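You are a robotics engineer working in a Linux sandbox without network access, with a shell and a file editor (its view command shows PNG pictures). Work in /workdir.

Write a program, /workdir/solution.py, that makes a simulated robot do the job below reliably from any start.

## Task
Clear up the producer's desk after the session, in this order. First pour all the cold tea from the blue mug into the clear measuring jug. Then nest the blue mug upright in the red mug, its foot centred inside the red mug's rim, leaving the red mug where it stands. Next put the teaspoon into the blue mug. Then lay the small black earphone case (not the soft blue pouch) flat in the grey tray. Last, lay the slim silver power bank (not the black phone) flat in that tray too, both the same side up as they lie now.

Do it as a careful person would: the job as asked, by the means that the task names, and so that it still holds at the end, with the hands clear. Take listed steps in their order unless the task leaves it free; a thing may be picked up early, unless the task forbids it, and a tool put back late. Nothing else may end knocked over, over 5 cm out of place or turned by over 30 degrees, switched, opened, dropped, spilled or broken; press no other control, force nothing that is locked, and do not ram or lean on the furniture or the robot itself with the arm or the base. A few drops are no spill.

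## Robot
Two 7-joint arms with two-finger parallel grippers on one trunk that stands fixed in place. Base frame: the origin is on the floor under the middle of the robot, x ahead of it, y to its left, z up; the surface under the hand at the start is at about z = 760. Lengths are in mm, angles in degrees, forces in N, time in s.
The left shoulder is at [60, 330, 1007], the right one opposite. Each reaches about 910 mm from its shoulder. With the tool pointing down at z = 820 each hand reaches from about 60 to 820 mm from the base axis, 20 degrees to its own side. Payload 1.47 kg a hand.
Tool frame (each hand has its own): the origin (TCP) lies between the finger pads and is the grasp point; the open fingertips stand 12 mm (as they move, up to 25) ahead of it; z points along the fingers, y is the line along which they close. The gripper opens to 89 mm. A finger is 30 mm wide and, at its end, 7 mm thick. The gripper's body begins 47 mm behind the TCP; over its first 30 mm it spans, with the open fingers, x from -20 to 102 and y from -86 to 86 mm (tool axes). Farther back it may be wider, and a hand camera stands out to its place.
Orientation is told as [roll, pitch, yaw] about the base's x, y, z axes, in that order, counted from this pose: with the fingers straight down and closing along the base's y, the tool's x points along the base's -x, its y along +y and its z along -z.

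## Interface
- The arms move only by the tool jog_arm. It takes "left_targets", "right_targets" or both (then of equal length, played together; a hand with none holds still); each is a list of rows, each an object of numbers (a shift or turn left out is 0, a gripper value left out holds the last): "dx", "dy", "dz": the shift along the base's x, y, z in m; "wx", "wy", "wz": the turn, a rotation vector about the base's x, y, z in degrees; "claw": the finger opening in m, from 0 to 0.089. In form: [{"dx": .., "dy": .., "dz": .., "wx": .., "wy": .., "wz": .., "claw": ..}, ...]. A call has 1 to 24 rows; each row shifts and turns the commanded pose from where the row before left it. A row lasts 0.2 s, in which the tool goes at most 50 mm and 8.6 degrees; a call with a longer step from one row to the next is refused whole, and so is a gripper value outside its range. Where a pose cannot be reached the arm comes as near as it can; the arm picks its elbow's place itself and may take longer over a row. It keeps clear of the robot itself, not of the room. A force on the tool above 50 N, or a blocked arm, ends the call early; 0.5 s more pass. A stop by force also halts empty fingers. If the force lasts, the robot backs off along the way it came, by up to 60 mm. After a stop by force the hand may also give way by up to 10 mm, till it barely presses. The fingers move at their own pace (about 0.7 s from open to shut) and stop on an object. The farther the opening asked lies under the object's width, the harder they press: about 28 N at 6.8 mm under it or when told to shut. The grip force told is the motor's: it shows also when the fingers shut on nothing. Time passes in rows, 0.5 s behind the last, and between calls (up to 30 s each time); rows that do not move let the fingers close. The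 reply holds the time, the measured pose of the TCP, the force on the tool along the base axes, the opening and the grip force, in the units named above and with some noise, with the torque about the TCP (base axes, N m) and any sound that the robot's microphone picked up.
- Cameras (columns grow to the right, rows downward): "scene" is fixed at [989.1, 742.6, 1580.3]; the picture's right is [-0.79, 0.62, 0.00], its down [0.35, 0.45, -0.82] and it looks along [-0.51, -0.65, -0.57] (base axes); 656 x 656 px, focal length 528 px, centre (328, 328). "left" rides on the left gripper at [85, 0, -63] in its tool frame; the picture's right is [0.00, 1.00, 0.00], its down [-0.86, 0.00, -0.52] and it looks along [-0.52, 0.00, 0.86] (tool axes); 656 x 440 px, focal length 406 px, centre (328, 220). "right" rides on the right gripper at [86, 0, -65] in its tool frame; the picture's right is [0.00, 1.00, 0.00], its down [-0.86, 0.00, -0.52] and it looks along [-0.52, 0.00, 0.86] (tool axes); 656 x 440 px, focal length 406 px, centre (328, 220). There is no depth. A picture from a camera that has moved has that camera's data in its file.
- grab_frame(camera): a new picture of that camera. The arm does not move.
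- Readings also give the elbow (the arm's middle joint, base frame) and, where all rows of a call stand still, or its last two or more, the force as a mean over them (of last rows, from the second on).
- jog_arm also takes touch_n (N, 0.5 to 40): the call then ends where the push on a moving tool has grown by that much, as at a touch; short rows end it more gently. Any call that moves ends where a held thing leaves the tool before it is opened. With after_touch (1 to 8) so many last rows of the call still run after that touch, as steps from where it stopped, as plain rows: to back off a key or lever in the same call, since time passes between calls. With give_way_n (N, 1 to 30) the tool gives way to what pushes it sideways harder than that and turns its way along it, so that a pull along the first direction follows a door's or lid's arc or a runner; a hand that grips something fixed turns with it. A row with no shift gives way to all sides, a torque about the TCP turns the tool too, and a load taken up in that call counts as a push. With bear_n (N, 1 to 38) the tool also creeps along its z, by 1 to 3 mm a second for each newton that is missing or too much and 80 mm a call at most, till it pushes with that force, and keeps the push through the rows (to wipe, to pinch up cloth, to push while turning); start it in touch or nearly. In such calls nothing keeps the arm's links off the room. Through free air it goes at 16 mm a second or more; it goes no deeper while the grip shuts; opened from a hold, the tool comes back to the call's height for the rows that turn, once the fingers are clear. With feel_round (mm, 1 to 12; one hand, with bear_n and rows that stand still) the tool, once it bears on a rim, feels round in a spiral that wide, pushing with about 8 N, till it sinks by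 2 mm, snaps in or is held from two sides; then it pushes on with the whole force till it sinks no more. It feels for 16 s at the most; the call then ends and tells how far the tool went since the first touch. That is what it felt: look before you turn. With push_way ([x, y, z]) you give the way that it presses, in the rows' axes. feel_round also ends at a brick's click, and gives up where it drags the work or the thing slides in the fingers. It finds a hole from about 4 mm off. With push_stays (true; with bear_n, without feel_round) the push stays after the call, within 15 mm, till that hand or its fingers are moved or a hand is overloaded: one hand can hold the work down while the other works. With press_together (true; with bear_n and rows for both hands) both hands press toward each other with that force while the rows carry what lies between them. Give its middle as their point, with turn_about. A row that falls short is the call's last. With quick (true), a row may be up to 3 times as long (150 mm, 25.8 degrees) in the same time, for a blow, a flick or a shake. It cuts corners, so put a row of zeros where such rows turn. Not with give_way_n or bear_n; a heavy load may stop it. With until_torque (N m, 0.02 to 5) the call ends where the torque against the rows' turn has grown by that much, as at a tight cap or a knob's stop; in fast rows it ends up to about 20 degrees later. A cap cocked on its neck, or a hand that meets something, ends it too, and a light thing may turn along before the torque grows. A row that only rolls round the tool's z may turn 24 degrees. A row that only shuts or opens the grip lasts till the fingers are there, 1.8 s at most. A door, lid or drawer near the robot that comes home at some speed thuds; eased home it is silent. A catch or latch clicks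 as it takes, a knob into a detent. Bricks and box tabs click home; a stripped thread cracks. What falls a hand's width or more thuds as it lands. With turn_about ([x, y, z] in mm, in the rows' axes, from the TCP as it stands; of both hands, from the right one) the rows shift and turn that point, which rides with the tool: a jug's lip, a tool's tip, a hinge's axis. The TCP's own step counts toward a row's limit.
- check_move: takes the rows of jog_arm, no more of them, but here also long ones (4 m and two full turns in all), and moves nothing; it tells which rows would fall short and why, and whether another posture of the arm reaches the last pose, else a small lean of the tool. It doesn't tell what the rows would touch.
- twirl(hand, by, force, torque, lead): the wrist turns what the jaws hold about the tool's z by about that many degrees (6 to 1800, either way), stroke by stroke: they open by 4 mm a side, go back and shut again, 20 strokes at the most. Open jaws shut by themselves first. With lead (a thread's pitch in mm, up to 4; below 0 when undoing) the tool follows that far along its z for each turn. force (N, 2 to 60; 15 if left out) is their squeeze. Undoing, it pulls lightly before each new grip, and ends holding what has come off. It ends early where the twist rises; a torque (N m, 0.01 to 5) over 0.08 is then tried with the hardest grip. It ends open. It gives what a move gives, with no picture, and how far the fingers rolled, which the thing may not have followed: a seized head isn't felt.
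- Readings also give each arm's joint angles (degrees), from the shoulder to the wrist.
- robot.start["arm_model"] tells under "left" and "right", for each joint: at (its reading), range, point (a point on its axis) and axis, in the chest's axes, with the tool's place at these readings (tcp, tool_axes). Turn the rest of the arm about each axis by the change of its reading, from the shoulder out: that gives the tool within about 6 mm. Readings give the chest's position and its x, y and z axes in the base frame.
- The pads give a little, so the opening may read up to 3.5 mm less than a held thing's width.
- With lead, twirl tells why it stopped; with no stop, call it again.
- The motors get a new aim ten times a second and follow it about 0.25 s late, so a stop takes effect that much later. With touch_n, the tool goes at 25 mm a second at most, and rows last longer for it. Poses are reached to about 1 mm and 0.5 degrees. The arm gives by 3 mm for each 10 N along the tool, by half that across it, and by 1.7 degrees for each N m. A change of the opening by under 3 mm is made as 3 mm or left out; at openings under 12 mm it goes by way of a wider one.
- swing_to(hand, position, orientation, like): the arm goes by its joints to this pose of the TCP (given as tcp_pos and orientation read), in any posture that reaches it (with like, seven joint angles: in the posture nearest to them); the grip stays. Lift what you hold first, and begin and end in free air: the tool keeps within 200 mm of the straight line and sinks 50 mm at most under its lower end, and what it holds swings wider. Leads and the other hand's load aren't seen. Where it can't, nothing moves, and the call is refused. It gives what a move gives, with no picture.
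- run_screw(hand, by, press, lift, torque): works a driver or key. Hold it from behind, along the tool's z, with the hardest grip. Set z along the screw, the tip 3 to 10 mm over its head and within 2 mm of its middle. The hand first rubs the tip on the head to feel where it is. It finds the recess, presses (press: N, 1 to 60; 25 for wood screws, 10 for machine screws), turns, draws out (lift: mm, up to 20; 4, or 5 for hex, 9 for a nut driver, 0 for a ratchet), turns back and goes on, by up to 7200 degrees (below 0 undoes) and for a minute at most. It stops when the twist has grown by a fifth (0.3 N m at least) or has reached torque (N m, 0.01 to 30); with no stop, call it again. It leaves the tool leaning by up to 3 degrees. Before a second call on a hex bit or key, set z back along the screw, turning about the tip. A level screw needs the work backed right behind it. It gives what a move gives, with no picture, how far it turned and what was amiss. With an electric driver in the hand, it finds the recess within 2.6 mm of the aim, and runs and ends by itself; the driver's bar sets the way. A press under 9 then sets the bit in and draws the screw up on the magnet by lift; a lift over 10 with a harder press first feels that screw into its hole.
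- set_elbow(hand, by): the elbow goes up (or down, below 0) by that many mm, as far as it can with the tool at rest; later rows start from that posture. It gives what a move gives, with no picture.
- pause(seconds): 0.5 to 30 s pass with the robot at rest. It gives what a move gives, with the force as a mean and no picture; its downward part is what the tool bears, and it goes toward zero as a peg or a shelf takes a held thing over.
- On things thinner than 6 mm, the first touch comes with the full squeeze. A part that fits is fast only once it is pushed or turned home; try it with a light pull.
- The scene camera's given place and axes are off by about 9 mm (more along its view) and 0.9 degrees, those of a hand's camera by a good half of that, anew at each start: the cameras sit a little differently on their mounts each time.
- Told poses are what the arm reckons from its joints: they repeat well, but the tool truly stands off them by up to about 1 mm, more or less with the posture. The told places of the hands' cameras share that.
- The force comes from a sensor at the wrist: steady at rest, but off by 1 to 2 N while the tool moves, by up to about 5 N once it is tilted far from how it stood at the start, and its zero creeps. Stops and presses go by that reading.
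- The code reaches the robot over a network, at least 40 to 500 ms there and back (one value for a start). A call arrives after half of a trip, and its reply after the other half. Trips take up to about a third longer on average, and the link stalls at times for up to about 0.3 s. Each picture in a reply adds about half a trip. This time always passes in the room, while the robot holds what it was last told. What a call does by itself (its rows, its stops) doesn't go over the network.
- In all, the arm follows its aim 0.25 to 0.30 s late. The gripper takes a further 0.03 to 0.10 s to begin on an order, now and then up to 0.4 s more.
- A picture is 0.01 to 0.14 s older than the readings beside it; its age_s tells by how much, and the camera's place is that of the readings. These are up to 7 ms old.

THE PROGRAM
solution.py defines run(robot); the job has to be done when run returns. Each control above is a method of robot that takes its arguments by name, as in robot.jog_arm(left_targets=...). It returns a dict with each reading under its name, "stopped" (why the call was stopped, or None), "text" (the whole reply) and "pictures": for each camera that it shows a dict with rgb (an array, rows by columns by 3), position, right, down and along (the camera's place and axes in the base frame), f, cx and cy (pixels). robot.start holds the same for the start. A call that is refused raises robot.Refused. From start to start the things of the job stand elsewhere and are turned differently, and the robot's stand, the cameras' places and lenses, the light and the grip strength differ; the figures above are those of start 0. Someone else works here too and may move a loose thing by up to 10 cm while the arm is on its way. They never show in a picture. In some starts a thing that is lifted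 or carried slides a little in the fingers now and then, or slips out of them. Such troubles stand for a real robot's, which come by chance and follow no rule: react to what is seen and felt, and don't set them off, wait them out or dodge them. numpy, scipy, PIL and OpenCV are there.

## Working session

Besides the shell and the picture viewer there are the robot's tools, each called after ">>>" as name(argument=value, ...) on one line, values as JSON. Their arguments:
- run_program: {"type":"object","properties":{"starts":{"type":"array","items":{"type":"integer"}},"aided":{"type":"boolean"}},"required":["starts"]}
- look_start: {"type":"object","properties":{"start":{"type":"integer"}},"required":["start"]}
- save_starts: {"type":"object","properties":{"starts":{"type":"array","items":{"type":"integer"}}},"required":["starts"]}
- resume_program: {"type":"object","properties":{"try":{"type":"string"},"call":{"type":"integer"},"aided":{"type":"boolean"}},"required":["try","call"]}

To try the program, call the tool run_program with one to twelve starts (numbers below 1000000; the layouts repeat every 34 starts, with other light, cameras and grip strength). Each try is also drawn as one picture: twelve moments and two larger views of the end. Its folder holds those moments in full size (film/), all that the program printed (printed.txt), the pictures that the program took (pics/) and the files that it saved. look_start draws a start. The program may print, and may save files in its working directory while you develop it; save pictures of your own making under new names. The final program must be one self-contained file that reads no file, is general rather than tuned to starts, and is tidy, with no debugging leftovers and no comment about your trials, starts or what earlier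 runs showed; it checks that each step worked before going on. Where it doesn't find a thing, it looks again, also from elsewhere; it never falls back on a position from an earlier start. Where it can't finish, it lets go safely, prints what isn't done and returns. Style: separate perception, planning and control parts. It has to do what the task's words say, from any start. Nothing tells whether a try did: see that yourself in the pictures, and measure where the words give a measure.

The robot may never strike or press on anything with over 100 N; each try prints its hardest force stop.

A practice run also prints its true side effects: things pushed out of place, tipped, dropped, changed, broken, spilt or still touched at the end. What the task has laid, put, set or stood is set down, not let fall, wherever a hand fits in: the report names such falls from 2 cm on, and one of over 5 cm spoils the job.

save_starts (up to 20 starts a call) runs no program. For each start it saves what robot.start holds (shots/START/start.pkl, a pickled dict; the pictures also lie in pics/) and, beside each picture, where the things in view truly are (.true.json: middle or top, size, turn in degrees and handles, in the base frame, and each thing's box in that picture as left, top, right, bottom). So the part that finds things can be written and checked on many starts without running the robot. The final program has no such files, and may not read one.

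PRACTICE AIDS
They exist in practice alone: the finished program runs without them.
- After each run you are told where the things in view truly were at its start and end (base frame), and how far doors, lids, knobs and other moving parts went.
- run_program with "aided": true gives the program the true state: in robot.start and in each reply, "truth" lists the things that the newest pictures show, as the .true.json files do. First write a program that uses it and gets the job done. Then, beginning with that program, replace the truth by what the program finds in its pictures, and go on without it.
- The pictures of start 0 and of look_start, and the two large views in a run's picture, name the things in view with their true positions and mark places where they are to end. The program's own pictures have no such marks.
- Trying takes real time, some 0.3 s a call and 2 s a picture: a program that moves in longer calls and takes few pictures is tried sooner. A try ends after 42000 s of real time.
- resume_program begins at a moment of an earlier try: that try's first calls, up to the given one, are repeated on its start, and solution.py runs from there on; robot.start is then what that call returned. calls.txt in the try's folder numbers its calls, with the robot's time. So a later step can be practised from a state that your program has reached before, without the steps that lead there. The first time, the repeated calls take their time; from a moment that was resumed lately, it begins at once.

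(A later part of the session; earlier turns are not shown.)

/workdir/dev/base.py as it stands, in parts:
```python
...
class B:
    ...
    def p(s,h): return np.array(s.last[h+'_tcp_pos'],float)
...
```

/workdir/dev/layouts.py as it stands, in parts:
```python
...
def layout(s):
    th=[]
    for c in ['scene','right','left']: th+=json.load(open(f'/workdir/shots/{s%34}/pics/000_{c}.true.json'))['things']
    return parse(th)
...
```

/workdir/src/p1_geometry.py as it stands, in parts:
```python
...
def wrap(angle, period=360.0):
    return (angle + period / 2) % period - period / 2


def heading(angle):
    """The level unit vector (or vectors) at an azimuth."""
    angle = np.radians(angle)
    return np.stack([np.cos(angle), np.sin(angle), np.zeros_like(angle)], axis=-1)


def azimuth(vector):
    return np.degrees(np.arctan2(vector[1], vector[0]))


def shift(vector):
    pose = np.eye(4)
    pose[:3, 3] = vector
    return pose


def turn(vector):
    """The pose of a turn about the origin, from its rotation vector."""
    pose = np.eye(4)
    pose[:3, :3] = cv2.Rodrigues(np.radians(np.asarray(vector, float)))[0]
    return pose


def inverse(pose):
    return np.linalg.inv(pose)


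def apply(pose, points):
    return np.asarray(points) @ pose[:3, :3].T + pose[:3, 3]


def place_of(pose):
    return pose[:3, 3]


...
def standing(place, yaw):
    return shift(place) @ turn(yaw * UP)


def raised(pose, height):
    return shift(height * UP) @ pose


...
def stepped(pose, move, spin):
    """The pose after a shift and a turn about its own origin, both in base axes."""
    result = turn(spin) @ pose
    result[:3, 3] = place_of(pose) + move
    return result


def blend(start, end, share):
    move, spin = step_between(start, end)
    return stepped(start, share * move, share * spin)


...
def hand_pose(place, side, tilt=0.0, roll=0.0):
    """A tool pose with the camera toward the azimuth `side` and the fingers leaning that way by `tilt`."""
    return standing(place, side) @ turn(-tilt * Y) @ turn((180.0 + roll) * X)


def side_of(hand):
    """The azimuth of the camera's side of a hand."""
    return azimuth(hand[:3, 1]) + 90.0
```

```bash
cd /workdir && python - <<'E'
import pickle,numpy as np
np.set_printoptions(precision=1,suppress=True,linewidth=150)
S=pickle.load(open('shots/0/start.pkl','rb'))
print(S.keys())
for k,v in S['arm_model']['right'].items(): print(k,np.array(v))
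print({k:v for k,v in S['pictures']['right'].items() if k!='rgb'})
for s in range(0,34,3):
    S=pickle.load(open(f'shots/{s}/start.pkl','rb'))
    print(s,S['chest position'],S['left_tcp_pos'],S['right_tcp_pos'],S['pictures']['right']['f'],S['pictures']['right']['rgb'].shape, np.array(S['pictures']['scene']['position']),S['arm_model']['right']['point'][0])
E
```

```text
dict_keys(['stopped', 'text', 'time_s', 'left_tcp_pos', 'left_orientation', 'left_contact_force', 'left_torque', 'left_finger_gap', 'left_finger_force', 'left_joint angles', 'left_elbow', 'right_tcp_pos', 'right_orientation', 'right_contact_force', 'right_torque', 'right_finger_gap', 'right_finger_force', 'right_joint angles', 'right_elbow', 'chest position', 'chest axes', 'pictures', 'arm_model'])
at [  70.4  -23.1  -27.5   85.8  -11.6  114.4 -140.2]
range [[-175.  175.]
 [-116.  118.]
 [-175.  175.]
 [  -3.  181.]
 [-175.  175.]
 [ -95.  178.]
 [-175.  175.]]
point [[  60.  -330.     0. ]
 [  60.  -330.     0. ]
 [  21.5 -438.1  269.6]
 [  58.7 -405.9  287.8]
 [ 283.3 -237.5  498.7]
 [ 283.3 -237.5  498.7]
 [ 341.9 -188.8  401.8]]
axis [[ 0.   0.   1. ]
 [-0.9  0.3  0. ]
 [-0.1 -0.4  0.9]
 [-0.7  0.7  0.2]
 [ 0.7  0.6  0.4]
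 [-0.6  0.8 -0. ]
 [ 0.  -0.  -1. ]]
slides [False False False False False False False]
tcp [ 342.2 -188.9  252.1]
tool_axes [[-1. -0. -0.]
 [-0.  1. -0.]
 [ 0. -0. -1.]]
{'position': array([ 255.5, -188.8, 1324.7]), 'right': array([-0.,  1., -0.]), 'down': array([0.9, 0. , 0.5]), 'along': array([ 0.5,  0. , -0.9]), 'f': 406.3, 'cx': 328.0, 'cy': 220.0, 'age_s': 0.046}
0 [0.0, 0.1, 1007.1] [307.2, 90.4, 1251.8] [342.2, -189.0, 1258.8] 406.3 (440, 656, 3) [ 989.1  742.6 1580.3] [60.0, -330.0, 0.0]
3 [-0.0, -0.2, 1006.8] [320.5, -2.1, 1206.0] [308.2, -345.3, 1238.7] 406.3 (440, 656, 3) [1148.2  483.5 1634.6] [60.0, -330.0, 0.0]
6 [0.1, 0.0, 1007.1] [383.7, 78.2, 1192.4] [337.7, -200.3, 1261.6] 406.3 (440, 656, 3) [ 902.   626.1 1650. ] [60.0, -330.0, 0.0]
9 [-0.1, 0.1, 1007.1] [317.6, 42.1, 1155.8] [313.1, -235.1, 1242.6] 406.3 (440, 656, 3) [1254.2  515.2 2069.3] [60.0, -330.0, 0.0]
12 [-0.0, -0.0, 1007.0] [310.0, 81.0, 1244.3] [348.6, -178.7, 1268.2] 406.3 (440, 656, 3) [ 422.9  792.7 1736.1] [60.0, -330.0, 0.0]
15 [-0.0, 0.1, 1006.9] [319.2, 24.4, 1155.9] [297.0, -255.2, 1226.8] 406.3 (440, 656, 3) [ 936.   355.  1891.3] [60.0, -330.0, 0.0]
18 [-0.2, 0.1, 1007.1] [310.0, 81.0, 1273.1] [348.3, -179.3, 1218.5] 406.3 (440, 656, 3) [ 352.2  803.1 1689. ] [60.0, -330.0, 0.0]
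21 [-0.2, 0.1, 1007.0] [320.0, 16.6, 1221.8] [339.5, -314.5, 1181.7] 406.3 (440, 656, 3) [ 622.6 -714.5 1902.9] [60.0, -330.0, 0.0]
24 [0.1, 0.0, 1007.1] [316.8, 47.9, 1260.6] [336.1, -200.9, 1267.2] 406.3 (440, 656, 3) [1005.4 -707.6 2110.2] [60.0, -330.0, 0.0]
27 [0.0, -0.1, 1007.1] [315.9, 52.4, 1234.7] [330.4, -210.0, 1251.8] 406.3 (440, 656, 3) [ 777.4 -802.7 1563.6] [60.0, -330.0, 0.0]
30 [-0.1, 0.1, 1007.1] [378.9, 101.1, 1207.8] [322.8, -221.6, 1199.6] 406.3 (440, 656, 3) [ 793.5  546.2 1824.8] [60.0, -330.0, 0.0]
33 [-0.0, -0.1, 1007.0] [319.0, 30.4, 1155.9] [320.2, -225.8, 1178.1] 406.3 (440, 656, 3) [ 962.   547.6 1675.7] [60.0, -330.0, 0.0]
```

```bash
cd /workdir && df -h . | tail -1; ls runs/008_start0/pics | head -12; du -sh runs/*; cat runs/008_start0/pics/*_right.json | head -c 600; echo; head -12 runs/008_start0/calls.txt | cut -c1-200; python - <<'E'
import pickle,cv2,numpy as np,glob
L=pickle.load(open('runs/008_start0/log.pkl','rb'))
F=sorted(glob.glob('runs/008_start0/pics/*right.png'))
print(len(L),len(F),[np.abs(cv2.imread(f)[:,:,::-1].astype(int)-e['pic']['rgb']).max() for f,e in zip(F,L)])
L=pickle.load(open('runs/007_start0/log.pkl','rb'))
print(L[-1]['truth'])
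E
grep -h -i "short\|reach" runs/00*/printed.txt | cut -c1-400 | head
```

```text
/dev/vda        252G  1.8G   80G   3% /
000_left.json
000_left.png
000_right.json
000_right.png
000_scene.json
000_scene.png
007_right.json
007_right.png
014_right.json
014_right.png
021_right.json
021_right.png
18M	runs/003_start0
25M	runs/004_start0
21M	runs/005_start0
4.1M	runs/006_start0
32M	runs/007_start0
23M	runs/008_start0
{"position": [255.5, -188.8, 1324.7], "right": [-0.0017, 1.0, -0.0002], "down": [0.8546, 0.0016, 0.5193], "along": [0.5193, 0.0007, -0.8546], "f": 406.3, "cx": 328.0, "cy": 220.0, "age_s": 0.046}{"position": [357.2, -188.7, 845.5], "right": [-0.2598, 0.9657, 0.0055], "down": [0.3882, 0.0993, 0.9162], "along": [0.8843, 0.2402, -0.4006], "f": 406.3, "cx": 328.0, "cy": 220.0, "age_s": 0.045}{"position": [528.6, -142.5, 960.3], "right": [0.2597, -0.9657, -0.0004], "down": [-0.9657, -0.2597, 0.0005], "along": [-0.0006, 0.0002, -1.0], "f": 406.3, "cx": 328.0, "cy": 220.0, "age_s": 0.045}{"position":
1 3.7 s jog_arm
2 5.4 s jog_arm
3 7.3 s swing_to
4 9.2 s jog_arm
5 10.3 s pause
6 10.5 s grab_frame
7 12.6 s jog_arm
8 16.6 s swing_to
9 18.5 s jog_arm
10 19.6 s pause
11 19.8 s grab_frame
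12 21.8 s jog_arm
15 15 [np.int64(0), np.int64(0), np.int64(0), np.int64(0), np.int64(0), np.int64(0), np.int64(0), np.int64(0), np.int64(0), np.int64(0), np.int64(0), np.int64(0), np.int64(0), np.int64(0), np.int64(0)]
[{'name': 'mug', 'centre': [716.0, -55.0, 899.0], 'size': [116.0, 78.0, 95.0], 'yaw': 68.0, 'tilt': 1, 'foot_top_z': [851.0, 947.0], 'handles': [[735.0, -6.0, 907.0]]}, {'name': 'measuring jug', 'centre': [712.0, -439.0, 832.0], 'size': [173.0, 120.0, 145.0], 'yaw': 27.0, 'tilt': 0, 'foot_top_z': [760.0, 905.0], 'handles': [[784.0, -403.0, 840.0]]}, {'name': 'mug', 'centre': [694.0, -63.0, 807.0], 'size': [116.0, 78.0, 95.0], 'yaw': 149.0, 'tilt': 0, 'foot_top_z': [760.0, 855.0], 'handles': [[648.0, -35.0, 815.0]]}, {'name': 'teaspoon', 'centre': [529.0, -143.0, 767.0], 'size': [140.0, 29.0, 14.0], 'yaw': -71.0, 'tilt': 5, 'foot_top_z': [759.0, 775.0], 'handles': [[522.0, -125.0, 767.0]]}, {'name': 'earphone case', 'centre': [481.0, 135.0, 779.0], 'size': [66.0, 85.0, 30.0], 'yaw': -180.0, 'tilt': 0, 'foot_top_z': [764.0, 794.0]}, {'name': 'drive tray', 'top': [480.0, 80.0, 763.0], 'size': [238.0, 118.0], 'yaw': -90.0}, {'name': 'slim power bank', 'centre': [480.0, 25.0, 770.0], 'size': [50.0, 95.0, 12.0], 'yaw': 180.0, 'tilt': 0, 'foot_top_z': [764.0, 776.0]}, {'name': 'drive tray', 'centre': [480.0, 80.0, 772.0], 'size': [250.0, 130.0, 25.0], 'yaw': -90.0, 'tilt': 0, 'foot_top_z': [760.0, 785.0]}, {'name': 'mobile phone', 'centre': [475.0, 269.0, 764.0], 'size': [73.0, 152.0, 9.0], 'yaw': -93.0, 'tilt': 0, 'foot_top_z': [760.0, 769.0]}, {'name': 'laptop lead plug', 'centre': [694.0, 159.0, 763.0], 'size': [29.0, 10.0, 6.0], 'yaw': -100.0, 'tilt': 0, 'foot_top_z': [760.0, 766.0]}, {'name': 'laptop lead', 'centre': [687.0, 365.0, 772.0], 'corners': [[697.0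, 173.0, 762.0], [711.0, 562.0, 838.0], [697.0, 555.0, 839.0], [697.0, 173.0, 762.0]], 'top_z': 841.0}]
{'stopped': None, 'text': "right hand would fall short: row 1, 2, 3 (row 1: the arm would meet the robot's body; short by 0.0 mm and 13.0 degrees; another posture of the arm reaches the last pose)", 'right hand would fall short': "row 1, 2, 3 (row 1: the arm would meet the robot's body; short by 0.0 mm and 13.0 degrees; another posture of the arm reaches the last pose)", 'truth': [{'name': 'mug', 
{'stopped': None, 'text': 'every row is in reach', 'every row is in reach': '', 'truth': [{'name': 'mug', 'centre': [436.0, -341.0, 807.0], 'size': [116.0, 78.0, 95.0], 'yaw': 61.0, 'tilt': 0, 'foot_top_z': [760.0, 855.0], 'handles': [[461.0, -294.0, 815.0]]}, {'name': 'measuring jug', 'centre': [712.0, -439.0, 832.0], 'size': [173.0, 120.0, 145.0], 'yaw': 27.0, 'tilt': 0, 'foot_top_z': [760.0, 90
```

```bash
cd /workdir && cat > src/p2_things.py <<'E'

# ======================================================================================
# The things and the hand
# ======================================================================================

DESK = 760.0
SLEEVE = DESK + 34.0
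TRAY_FLOOR = 3.5
MUG_FLOOR = 7.0
NEST_DEPTH = 3.5
FULL_OPENING = 89.0


@dataclass(frozen=True)
class Prism:
    """An upright prism with a rounded rectangle for its plan; hollow if it has a wall."""
    length: float
    width: float
    corner: float
    low: float
    high: float
    x: float = 0.0
    wall: float = 0.0

    def distance(self, points, spread=0.0):
        half = np.array([self.length, self.width]) / 2
        past = np.abs(points[..., :2] - [self.x, 0.0]) - half + self.corner
        flat = np.linalg.norm(np.maximum(past, 0), axis=-1) + np.minimum(past.max(-1), 0) - self.corner
        if self.wall:
            flat = np.abs(flat + self.wall / 2) - self.wall / 2
        flat = flat - spread
        tall = np.maximum(self.low - points[..., 2], points[..., 2] - self.high)
        return np.hypot(np.maximum(flat, 0), np.maximum(tall, 0)) + np.minimum(np.maximum(flat, tall), 0)


@dataclass(frozen=True, eq=False)
class Thing:
    """A thing's frame lies under its middle, with x along its handle, its bowl or its length."""
    name: str
    prisms: tuple
    balls: np.ndarray = None    # rows of x, y, z and radius that stand for it while it is carried
    grip_width: float = 0.0

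    @property
    def body(self):
        return self.prisms[0]

    @property
    def height(self):
        return self.body.high


def box_thing(name, length, width, height, corner):
    radius = height / 2
    xs, ys = np.linspace(-1, 1, 7) * (length / 2 - radius), np.array([-1, 1]) * (width / 2 - radius)
    balls = np.array([[x, y, radius, radius] for x, y in product(xs, ys)])
    return Thing(name, (Prism(length, width, corner, 0, height),), balls, width)


MUG_PRISMS = (Prism(78, 78, 39, 0, 95, wall=4), Prism(40, 12, 4, 15, 85, x=57))
MUG_BALLS = np.array([[*heading(angle)[:2] * 31, z, 8] for angle in range(0, 360, 20) for z in range(8, 90, 16)]
                     + [[x, 0, z, 7] for x, z in ((50, 78), (65, 72), (70, 55), (66, 38), (52, 23))])
SPOON_BALLS = np.array([[-65, 0, 3, 5], [-48, 0, 3, 5], [-30, 0, 6, 4], [-15, 0, 9, 4], [0, 0, 11, 4], [17, 0, 12, 4],
                        [32, 0, 8, 7], [46, 8, 7, 7], [46, -8, 7, 7], [63, 0, 8, 7]], float)

BLUE = Thing("blue mug", MUG_PRISMS, MUG_BALLS, 78.0)
RED = Thing("red mug", MUG_PRISMS)
JUG = Thing("measuring jug", (Prism(120, 120, 60, 0, 145, wall=3), Prism(14, 24, 6, 120, 145, x=-64),
                              Prism(42, 20, 4, 30, 142, x=80)))
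SPOON = Thing("teaspoon", (Prism(140, 29, 10, 0, 14),), SPOON_BALLS, 7.0)
CASE = box_thing("earphone case", 85, 66, 30, 14)
BANK = box_thing("power bank", 95, 50, 12, 3)
TRAY = Thing("tray", (Prism(250, 130, 8, 0, 25, wall=6),))


def fingertip(opening):
    """How far the fingertips stand ahead of the TCP."""
    return np.sqrt(55.0 ** 2 - (opening / 2 - 9) ** 2) - 30.0


def hand_balls(opening):
    """Balls (x, y, z, radius in the tool frame) that stand for the fingers, palm, camera and wrist."""
    half, tip = opening / 2, fingertip(opening)
    balls = [[0, 0, -78, 22], [55, 0, -92, 15], [0, 0, -135, 42], [0, 0, -170, 46], [0, 0, -210, 48], [0, 0, -250, 58]]
    for side in (-1, 1):
        balls += [[x, side * (half + 4), tip - back, 5] for x in (-10, 0, 10) for back in (5, 14, 23, 32)]
        for x in (-5, 5):
            balls += [[x, side * (half + 12), tip - 43, 10], [x, side * (half + 22), tip - 55, 11],
                      [x, side * (half + 30), tip - 68, 12], [x, side * (half + 16), -68, 13]]
        balls += [[0, side * 28, -78, 22], [0, side * 22, -105, 32], [88, side * 8, -72, 21]]
    return np.array(balls, float)


def moved_balls(pose, balls):
    return np.column_stack([apply(pose, balls[:, :3]), balls[:, 3]])


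@dataclass
class Grip:
    """How a hand holds a thing: `offset` is the thing's pose in the tool frame."""
    thing: Thing
    offset: np.ndarray

    def hand_for(self, pose):
        return pose @ inverse(self.offset)

    def balls(self, opening=None):
        hand = hand_balls(opening or self.thing.grip_width)
        return np.vstack([hand, moved_balls(self.offset, self.thing.balls)])

E
cat > src/p4_planning.py <<'E'

# ======================================================================================
# Planning
# ======================================================================================

SHOULDERS = {"left": np.array([60.0, 330.0, 1007.0]), "right": np.array([60.0, -330.0, 1007.0])}
CAMERA_PLACE = np.array([86.0, 0.0, -65.0])
CAMERA_TILT = 31.3
WRIST_BACK, WRIST_OFFSET, UPPER_ARM, FOREARM = 247.0, 76.0, 298.0, 351.0
LONGEST_STRETCH = 642.0
TRAVEL_MARGIN = 25.0
STRAY = 100.0                   # how far a loose thing may have been moved unseen
APPROACH_OPENING = {BLUE: FULL_OPENING, SPOON: 34.0, CASE: 86.0, BANK: 72.0}
RELEASE_OPENING = {BLUE: FULL_OPENING, SPOON: 22.0, CASE: 77.0, BANK: 62.0}
POUR_ANGLES = np.arange(0.0, 116.0, 5.0)
POUR_HEIGHTS = ([0, 30, 45, 60, 75, 90, 100, 115], [115, 92, 62, 42, 30, 25, 28, 50])


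@dataclass
class Option:
    """One way to do a step: the hand's poses in their order, and what it costs."""
    cost: float
    poses: list
    side: str = None
    grip: Grip = None


def cheapest(options):
    return sorted((option for option in options if np.isfinite(option.cost)), key=lambda option: option.cost)


def radial(side, pose):
    return azimuth(place_of(pose) - SHOULDERS[side])


def twist_of(side, hand):
    """How far the wrist is turned from having the camera outward."""
    return wrap(side_of(hand) - radial(side, hand))


def stretch(side, hand):
    """The distance from the shoulder to the wrist joint."""
    line = apply(hand, -WRIST_BACK * UP) - SHOULDERS[side]
    axial = line @ hand[:3, 2]
    return np.hypot(axial, np.sqrt(line @ line - axial ** 2) - WRIST_OFFSET)


def forearm_balls(side, hand):
    """Balls along the forearm, for a raised elbow."""
    wrist = apply(hand, -WRIST_BACK * UP)
    line = SHOULDERS[side] - wrist
    length = np.linalg.norm(line)
    span = np.clip(length - WRIST_OFFSET / 2, 100.0, UPPER_ARM + FOREARM)
    along = (span ** 2 + FOREARM ** 2 - UPPER_ARM ** 2) / (2 * span)
    elbow = wrist + line * along / span + 0.5 * np.sqrt(max(FOREARM ** 2 - along ** 2, 0.0)) * UP
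    return np.column_stack([np.linspace(wrist, elbow, 6)[1:], np.full(5, 55.0)])


def clearance(world, side, poses, balls, skip=(), spread=0.0):
    """The least distance of the arm, at any of the poses, from the things of the world."""
    cloud = np.vstack([part for pose in poses for part in (moved_balls(pose, balls), forearm_balls(side, pose))])
    gaps = [(prism.distance(apply(inverse(pose), cloud[:, :3]), spread) - cloud[:, 3]).min()
            for thing, pose in world.items() if thing not in skip for prism in thing.prisms]
    return min(gaps, default=np.inf)


def strain(world, side, poses, balls, skip=()):
    """A cost for poses that are far, cramped, twisted or close to other things; infinite if they cannot be."""
    stretches = [stretch(side, pose) for pose in poses]
    if max(stretches) > LONGEST_STRETCH:
        return np.inf
    gap = clearance(world, side, poses, balls, skip)
    if gap < 1.0:
        return np.inf
    return ((max(max(stretches) - 540, 0) / 45) ** 2 + (max(260 - min(stretches), 0) / 45) ** 2
            + (max(20 - gap, 0) / 6) ** 2 + (abs(twist_of(side, poses[0])) / 130) ** 4)


def aimed(hand, target, height, pitch=0.0):
    """The hand shifted so that its camera, `height` above the target, sees it `pitch` above the picture's middle."""
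    ray = (hand @ turn((pitch - CAMERA_TILT) * Y))[:3, 2]
    camera = target + ray * height / ray[2]
    return shift(camera - apply(hand, CAMERA_PLACE)) @ hand


def view_from_above(side, target, height, twist=0.0):
    """A hand pose that looks down at the target, as steeply as the reach allows."""
    for tilt in np.arange(CAMERA_TILT, 70, 6):
        hand = aimed(hand_pose(target, azimuth(target - SHOULDERS[side]) + twist, tilt), target, height)
        if stretch(side, hand) < LONGEST_STRETCH - 25:
            break
    return hand


def top_of(thing, pose):
    return apply(pose, thing.height * UP)


def sweep(side, start, end, twist):
    """Poses from start to end that turn the wrist, now at `twist`, the way that keeps it within its range."""
    spin = twist_of(side, end) - twist + wrap(radial(side, end) - radial(side, start))
    unspun = stepped(end, np.zeros(3), -spin * UP)
    shares = np.linspace(0, 1, int(abs(spin) // 75) + 2)
    return [stepped(blend(start, unspun, share), np.zeros(3), share * spin * UP) for share in shares]


def route(world, side, start, end, balls, twist):
    """The lowest way to `end` that clears the things, if possible even where they might have been moved to."""
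    way = sweep(side, start, end, twist)
    lowest = min(start[2, 3], end[2, 3])
    for spread in (STRAY, STRAY / 2, 0.0):
        for level in np.arange(lowest, DESK + 450, 20):
            lifted = [raised(pose, max(level - pose[2, 3], 0)) for pose in way]
            samples = [blend(a, b, share) for a, b in zip(lifted, lifted[1:]) for share in np.linspace(0, 1, 9)]
            if level > lowest and max(stretch(side, pose) for pose in lifted) > LONGEST_STRETCH:
                break
            if clearance(world, side, samples, balls, spread=spread) > TRAVEL_MARGIN:
                return lifted + [end]
    return None


# ---------------------------------------------------------------- grasps, in the thing's frame

def resting_hand(x, side, tilt, roll, opening, tips):
    """A grasp whose lowest finger corner lies `tips` above the support, with the pads over x."""
    hand = hand_pose(np.zeros(3), side, tilt, roll)
    tip = fingertip(opening)
    corners = apply(hand, [[a, b * opening / 2, tip] for a, b in product((-15, 15), (-1, 1))])
    return shift([x - corners[:, 0].mean(), -corners[:, 1].mean(), tips - corners[:, 2].min()]) @ hand


def grasps(thing):
    """Pairs of a cost and a hand pose."""
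    if thing is BLUE:
        for tilt, handle in product((40, 50), (-45, -35, 35, 45, 135, 150, 165, 180, 195, 210, 225)):
            yield (tilt - 40) / 10, hand_pose((thing.height - 23) * UP, -handle, tilt)
    elif thing is SPOON:
        for tilt in (25, 35):
            yield (tilt - 25) / 10, resting_hand(-19, 0, tilt, 0, thing.grip_width, 1.5)
    else:
        tips = 7.0 if thing is CASE else 2.5
        for side, tilt, roll in product((0, 180), (0, 15, 30, 45), (0, -3, 3, -6, 6)):
            yield (tilt / 30) ** 2 + (roll / 3) ** 2, resting_hand(0, side, tilt, roll, thing.grip_width, tips)


def hover_height(thing):
    """How far above its grasp the hand stands when the fingers are clear of the thing."""
    return 62.0 if thing is BLUE else thing.height + 22.0


def pickups(world, sides, thing, destinations):
    """Grasps of a thing, judged together with the best that `destinations` offers for them."""
    options = []
    for side, (cost, local) in product(sides, grasps(thing)):
        hand = world[thing] @ local
        poses = [raised(hand, hover_height(thing) + 20), hand]
        cost += strain(world, side, poses, hand_balls(APPROACH_OPENING[thing]), skip=[thing])
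        options.append(Option(cost, poses, side, Grip(thing, inverse(local))))
    rest = {other: pose for other, pose in world.items() if other is not thing}
    options = cheapest(options)[:10]
    for option in options:
        for destination in destinations:
            onward = cheapest(destination(rest, option.side, option.grip))
            option.cost += onward[0].cost if onward else np.inf
            option.poses = option.poses + (onward[0].poses if onward else [])
    return cheapest(options)


# ---------------------------------------------------------------- destinations of a held thing

def upright_hand(grip, place, side):
    """The hand that holds its thing upright at a place, with the camera toward the azimuth `side`."""
    return grip.hand_for(standing(place, side - side_of(grip.hand_for(np.eye(4)))))


def pour_poses(jug, grip, way, lip, lift, angles):
    """Hand poses that tip the mug toward the azimuth `way`, about the lip that lies `lip` round from the camera."""
    to_lip = heading(way) * BLUE.body.width / 2 + BLUE.height * UP
    upright = upright_hand(grip, -to_lip, way - lip)
    spot = top_of(JUG, jug) - 15 * heading(way)
    return [shift(spot + (np.interp(angle, *POUR_HEIGHTS) + lift) * UP) @ turn(angle * heading(way + 90)) @ upright
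            for angle in angles]


def pours(world, side, grip):
    """Pours across the arm's line, with the hand leaning outward, so that the wrist stays in front of the jug."""
    jug, balls = world[JUG], grip.balls()
    handle = -side_of(grip.hand_for(np.eye(4)))
    farthest = np.linalg.norm((place_of(jug) - SHOULDERS[side])[:2]) + 85
    for lip, swerve, lift in product((-45, 45), (0, -15, 15, 30), (0, 15)):
        if abs(wrap(handle - lip)) < 70:
            continue
        way = radial(side, jug) + np.sign(lip) * (90 + swerve)
        poses = pour_poses(jug, grip, way, lip, lift, POUR_ANGLES)
        cloud = np.vstack([moved_balls(pose, balls) for pose in poses[::4]])
        beyond = (np.linalg.norm(cloud[:, :2] - SHOULDERS[side][:2], axis=1) + cloud[:, 3]).max() - farthest
        cost = strain(world, side, poses[::2] + poses[-1:], balls) + (max(beyond, 0) / 10) ** 2
        yield Option(cost + (swerve / 30) ** 2 + lift / 5, poses)


def nestings(world, side, grip):
    seat = top_of(RED, world[RED]) - NEST_DEPTH * UP
    for twist in (0, -25, 25, -50, 50, -80, 80):
        hand = upright_hand(grip, seat, radial(side, world[RED]) + twist)
        poses = [raised(hand, 22), hand]
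        yield Option(strain(world, side, poses, grip.balls(FULL_OPENING), skip=[RED]) + (twist / 60) ** 2, poses)


def spoon_drops(world, side, grip):
    """The spoon bowl down on the mug's floor, leaning a little toward the hand."""
    floor = apply(world[BLUE], MUG_FLOOR * UP)
    for lean, twist in product((17, 8, 0), (100, 120, 140, 160, -100, -120, -140, -160)):
        toward_hand = radial(side, world[BLUE]) + twist
        tip = floor - heading(toward_hand) * lean * 0.75
        spoon = standing(tip, toward_hand) @ turn((90 + lean) * Y) @ turn(180 * X) @ shift([-70, 0, -7])
        hand = grip.hand_for(spoon)
        poses = [raised(hand, BLUE.height + 15), raised(hand, 50), hand]
        cost = strain(world, side, poses, grip.balls(RELEASE_OPENING[SPOON]))
        yield Option(cost + ((17 - lean) / 12) ** 2, poses)


def tray_slots(world, side, grip):
    """The thing lengthwise at either end of the tray."""
    tray, thing = world[TRAY], grip.thing
    end = (TRAY.body.length - thing.body.length) / 2 - TRAY.body.wall - 16
    for along, yaw in product((-end, end, -end + 10, end - 10), (0, 180)):
        hand = grip.hand_for(tray @ standing([along, 0, TRAY_FLOOR], yaw))
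        poses = [raised(hand, TRAY.height + 25), hand]
        yield Option(strain(world, side, poses, grip.balls(RELEASE_OPENING[thing])), poses)

E
```

```text
(no output)
```

```bash
cd /workdir && python - <<'E'
s=open('src/p4_planning.py').read()
s=s.replace('''        for tilt in (25, 35):
            yield (tilt - 25) / 10, resting_hand(-19, 0, tilt, 0, thing.grip_width, 1.5)
''','''        yield 0.0, resting_hand(-18, 180, -15, 0, thing.grip_width, SPOON_TIPS)
        yield 1.5, resting_hand(-18, 0, 15, 0, thing.grip_width, SPOON_TIPS)
''')
s=s.replace('''POUR_ANGLES =''','''SPOON_TIPS = 1.2                # the fingertips' height over the desk as they take the spoon
POUR_ANGLES =''',1)
a=s.index('def spoon_drops'); b=s.index('def tray_slots')
s=s[:a]+'''def spoon_drops(world, side, grip):
    """The spoon bowl down on the mug's floor, its handle leaning away from the hand."""
    floor = apply(world[BLUE], MUG_FLOOR * UP)
    for lean, twist in product((20, 12), range(90, 271, 20)):
        toward_hand = radial(side, world[BLUE]) + twist
        tip = floor + heading(toward_hand) * lean * 0.55
        hand = grip.hand_for(standing(tip, toward_hand) @ turn((90 - lean) * Y) @ shift([-70, 0, -8]))
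        poses = [raised(hand, BLUE.height + 15), raised(hand, 50), hand]
        cost = strain(world, side, poses, hand_balls(RELEASE_OPENING[SPOON]))
        yield Option(cost + ((twist - 180) / 90) ** 2, poses)


'''+s[b:]
open('src/p4_planning.py','w').write(s)
E
cat > dev/plan_test.py <<'E'
import sys,time; sys.path.insert(0,'dev')
for f in('p1_geometry','p2_things','p4_planning'): exec(open(f'src/{f}.py').read())
from layouts import layout
def world_of(s):
    o=layout(s); W={}
    for k,t,z,d in(('blue',BLUE,DESK,0),('red',RED,DESK,0),('jug',JUG,DESK,0),('spoon',SPOON,DESK,0),('case',CASE,SLEEVE,90),('bank',BANK,DESK,90),('tray',TRAY,DESK,0)):
        W[t]=standing([*o[k][:2],z],np.degrees(o[k][2])+d)
    return W
tilt=lambda p:np.degrees(np.arctan2(-p[2,0]*-1,-p[2,2]))
def d(o,W,skip,balls):
    if not o: return 'NONE'
    n=len(o);o=o[0]; p=o.poses[1]; q=o.poses[-1]
    return '%s n%d c%.1f t%.0f tw%.0f d%.0f>tw%.0f d%.0f'%(o.side[0],n,o.cost,tilt(p),twist_of(o.side,p),stretch(o.side,p),twist_of(o.side,q),stretch(o.side,q))
if __name__=='__main__':
  for s in range(34):
    W=world_of(s); t0=time.time()
    a=pickups(W,['right','left'],BLUE,[pours,nestings]); r=[d(a,W,0,0)]
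    W[BLUE]=a[0].poses[-1]@a[0].grip.offset
    a=pickups(W,['right','left'],SPOON,[spoon_drops]); r+=[d(a,W,0,0)]
    if a: W[SPOON]=a[0].poses[-1]@a[0].grip.offset
    a=pickups(W,['right','left'],CASE,[tray_slots]); r+=[d(a,W,0,0)]
    W[CASE]=a[0].poses[-1]@a[0].grip.offset
    a=pickups(W,['right','left'],BANK,[tray_slots]); r+=[d(a,W,0,0)]
    print(s,' | '.join(r),'%.1fs'%(time.time()-t0))
E
python dev/plan_test.py
```

```text
0 r n7 c2.2 t40 tw-70 d271>tw0 d486 | r n4 c7.8 t-15 tw80 d447>tw10 d458 | l n10 c2.0 t0 tw-1 d379>tw-54 d447 | l n10 c0.6 t0 tw-78 d536>tw-64 d392 0.7s
1 r n10 c2.2 t40 tw-70 d280>tw-0 d523 | r n2 c7.7 t-15 tw-19 d447>tw-10 d496 | l n10 c2.0 t0 tw-2 d287>tw-46 d512 | l n10 c2.7 t30 tw26 d589>tw-55 d379 0.7s
2 r n6 c2.2 t40 tw74 d272>tw0 d497 | r n4 c9.7 t-15 tw-8 d415>tw10 d470 | l n10 c2.0 t0 tw13 d313>tw-42 d478 | l n9 c5.6 t30 tw-70 d618>tw-50 d322 0.6s
3 r n10 c2.9 t40 tw-120 d373>tw0 d390 | r n2 c7.7 t-15 tw44 d384>tw10 d362 | l n10 c2.0 t0 tw-26 d343>tw-46 d512 | r n10 c0.6 t0 tw75 d535>tw49 d482 0.7s
4 r n10 c2.5 t40 tw-69 d308>tw0 d422 | r n4 c7.7 t-15 tw51 d333>tw10 d394 | l n10 c3.0 t0 tw50 d216>tw-50 d408 | l n10 c2.1 t15 tw-74 d587>tw-62 d318 0.8s
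5 r n10 c2.1 t40 tw-18 d262>tw0 d287 | l n2 c7.8 t-15 tw-79 d532>tw10 d415 | l n10 c2.1 t0 tw60 d324>tw-54 d447 | l n10 c2.0 t30 tw-28 d573>tw-65 d350 0.9s
6 r n5 c2.5 t40 tw83 d274>tw-0 d367 | r n4 c7.7 t-15 tw0 d371>tw-10 d339 | l n10 c2.2 t0 tw-83 d280>tw-50 d408 | l n10 c0.5 t0 tw59 d502>tw-61 d348 0.5s
7 r n10 c2.4 t40 tw54 d310>tw0 d485 | r n4 c7.7 t-15 tw-38 d459>tw10 d457 | l n10 c2.0 t0 tw25 d300>tw-57 d488 | l n10 c2.3 t15 tw-77 d587>tw-67 d414 0.8s
8 r n10 c2.2 t40 tw50 d292>tw0 d454 | r n2 c7.7 t-15 tw48 d308>tw10 d427 | l n10 c2.3 t0 tw-21 d238>tw-46 d512 | r n10 c1.4 t15 tw1 d573>tw49 d439 0.6s
9 r n8 c3.2 t40 tw27 d307>tw0 d461 | r n2 c7.8 t-15 tw-70 d352>tw10 d433 | l n10 c2.2 t0 tw84 d277>tw-53 d517 | l n10 c0.8 t15 tw17 d544>tw-62 d430 0.6s
10 r n10 c2.2 t40 tw-66 d295>tw0 d388 | r n4 c7.7 t-15 tw-14 d305>tw-10 d360 | l n10 c3.5 t0 tw5 d205>tw-42 d478 | r n10 c3.9 t15 tw-34 d533>tw45 d389 0.8s
11 r n10 c2.4 t40 tw65 d254>tw0 d368 | r n4 c11.7 t-15 tw-43 d367>tw10 d340 | l n10 c2.1 t0 tw-70 d286>tw-50 d408 | l n10 c4.8 t30 tw-70 d605>tw-61 d288 0.8s
12 r n5 c2.2 t40 tw-75 d287>tw0 d400 | l n4 c8.0 t-15 tw-96 d481>tw-10 d462 | l n10 c2.2 t0 tw-78 d334>tw-54 d447 | r n10 c2.8 t15 tw25 d603>tw42 d502 0.5s
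13 r n10 c5.2 t50 tw-66 d290>tw0 d372 | r n4 c10.5 t15 tw-12 d239>tw-110 d504 | l n10 c2.1 t0 tw53 d252>tw-50 d471 | r n10 c1.0 t15 tw-7 d561>tw65 d366 0.6s
14 r n8 c3.9 t40 tw-123 d376>tw0 d521 | l n4 c8.6 t-15 tw-118 d407>tw10 d407 | l n10 c2.2 t0 tw49 d242>tw-50 d408 | r n10 c4.6 t0 tw-94 d611>tw39 d529 0.6s
15 r n10 c2.9 t40 tw-58 d275>tw50 d268 | r n4 c8.7 t-15 tw67 d570>tw-50 d253 | l n10 c2.3 t0 tw-86 d249>tw-46 d512 | r n10 c1.5 t30 tw-4 d526>tw50 d406 0.8s
16 r n6 c2.2 t40 tw-62 d271>tw0 d498 | r n4 c9.0 t-15 tw91 d213>tw-10 d471 | l n10 c3.6 t30 tw-110 d251>tw-47 d361 | r n10 c0.7 t15 tw-46 d522>tw42 d432 0.6s
17 r n7 c2.2 t40 tw26 d256>tw0 d548 | r n4 c8.6 t-15 tw127 d380>tw10 d520 | l n10 c2.1 t0 tw51 d354>tw-58 d419 | l n8 c6.8 t15 tw-82 d635>tw-70 d339 0.6s
18 r n8 c7.2 t40 tw53 d256>tw0 d628 | l n4 c9.3 t-15 tw-146 d487>tw10 d528 | l n10 c2.0 t0 tw7 d452>tw-57 d488 | r n10 c3.3 t30 tw55 d601>tw46 d502 0.6s
19 r n10 c2.1 t40 tw-30 d270>tw0 d406 | r n2 c8.1 t-15 tw102 d394>tw-10 d378 | l n10 c2.1 t0 tw-57 d249>tw-49 d478 | r n8 c5.8 t45 tw51 d618>tw46 d409 0.6s
20 r n10 c2.2 t40 tw-26 d318>tw0 d407 | r n4 c8.1 t-15 tw104 d263>tw-10 d379 | l n10 c2.1 t0 tw-66 d309>tw-53 d511 | r n3 c5.6 t15 tw47 d607>tw66 d400 0.7s
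21 r n10 c3.2 t40 tw-80 d279>tw0 d379 | r n2 c7.7 t-15 tw-15 d401>tw10 d351 | r n10 c3.0 t30 tw3 d530>tw50 d341 | r n10 c0.5 t0 tw18 d537>tw60 d353 0.7s
22 r n10 c3.2 t40 tw-73 d297>tw0 d464 | r n2 c10.2 t-15 tw-103 d377>tw10 d436 | l n10 c2.5 t0 tw51 d230>tw-46 d512 | r n10 c0.7 t15 tw-33 d507>tw49 d439 0.7s
23 r n6 c2.2 t40 tw-62 d274>tw0 d377 | r n4 c9.7 t-15 tw106 d205>tw-10 d349 | l n10 c2.0 t0 tw-31 d375>tw-42 d478 | r n10 c0.8 t0 tw97 d523>tw45 d445 0.6s
24 r n6 c3.3 t40 tw52 d250>tw0 d508 | l n4 c10.0 t-15 tw-119 d483>tw-10 d568 | l n10 c2.3 t0 tw-81 d244>tw-49 d478 | r n10 c0.7 t15 tw-30 d525>tw46 d469 0.5s
25 r n10 c3.0 t50 tw18 d314>tw0 d514 | r n4 c8.3 t-15 tw-114 d368>tw10 d510 | l n10 c2.2 t0 tw83 d353>tw-64 d502 | l n10 c1.8 t30 tw-5 d565>tw-56 d491 0.8s
26 r n10 c2.5 t40 tw50 d276>tw0 d323 | r n4 c7.7 t-15 tw46 d353>tw-10 d294 | l n10 c2.1 t0 tw-52 d259>tw-55 d378 | r n10 c1.9 t15 tw24 d587>tw36 d505 0.6s
27 r n8 c3.1 t40 tw60 d260>tw0 d421 | r n4 c7.8 t-15 tw-77 d314>tw10 d393 | l n10 c2.0 t0 tw-19 d279>tw-50 d408 | l n10 c0.5 t0 tw63 d533>tw-61 d348 0.8s
28 r n10 c3.2 t40 tw62 d264>tw0 d370 | r n4 c7.8 t-15 tw77 d337>tw-10 d342 | l n10 c2.0 t0 tw-13 d382>tw-55 d378 | l n10 c5.2 t0 tw77 d620>tw-67 d340 0.7s
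29 r n10 c2.3 t40 tw60 d285>tw0 d357 | l n4 c8.0 t-15 tw-96 d475>tw10 d433 | l n10 c3.0 t15 tw-111 d238>tw-46 d396 | r n8 c10.9 t15 tw-61 d574>tw42 d432 0.8s
30 r n6 c2.3 t40 tw-80 d282>tw0 d354 | l n4 c7.7 t-15 tw-37 d447>tw10 d418 | l n10 c2.5 t0 tw60 d232>tw-50 d408 | l n10 c1.3 t15 tw14 d572>tw-62 d318 0.6s
31 r n9 c2.2 t40 tw-46 d272>tw-0 d482 | r n4 c7.8 t-15 tw79 d287>tw-10 d454 | l n10 c2.1 t0 tw44 d246>tw-46 d512 | l n10 c7.1 t45 tw-72 d571>tw-56 d364 0.7s
32 r n6 c4.3 t40 tw-136 d371>tw0 d477 | r n2 c7.7 t-15 tw54 d458>tw-10 d449 | l n10 c2.2 t0 tw69 d246>tw-50 d408 | l n10 c0.5 t0 tw38 d493>tw-61 d348 0.6s
33 r n10 c3.1 t40 tw-18 d260>tw0 d512 | r n2 c10.5 t-15 tw168 d254>tw-10 d484 | l n10 c2.0 t0 tw-23 d402>tw-57 d482 | r n10 c1.9 t30 tw-14 d570>tw63 d410 0.8s
```

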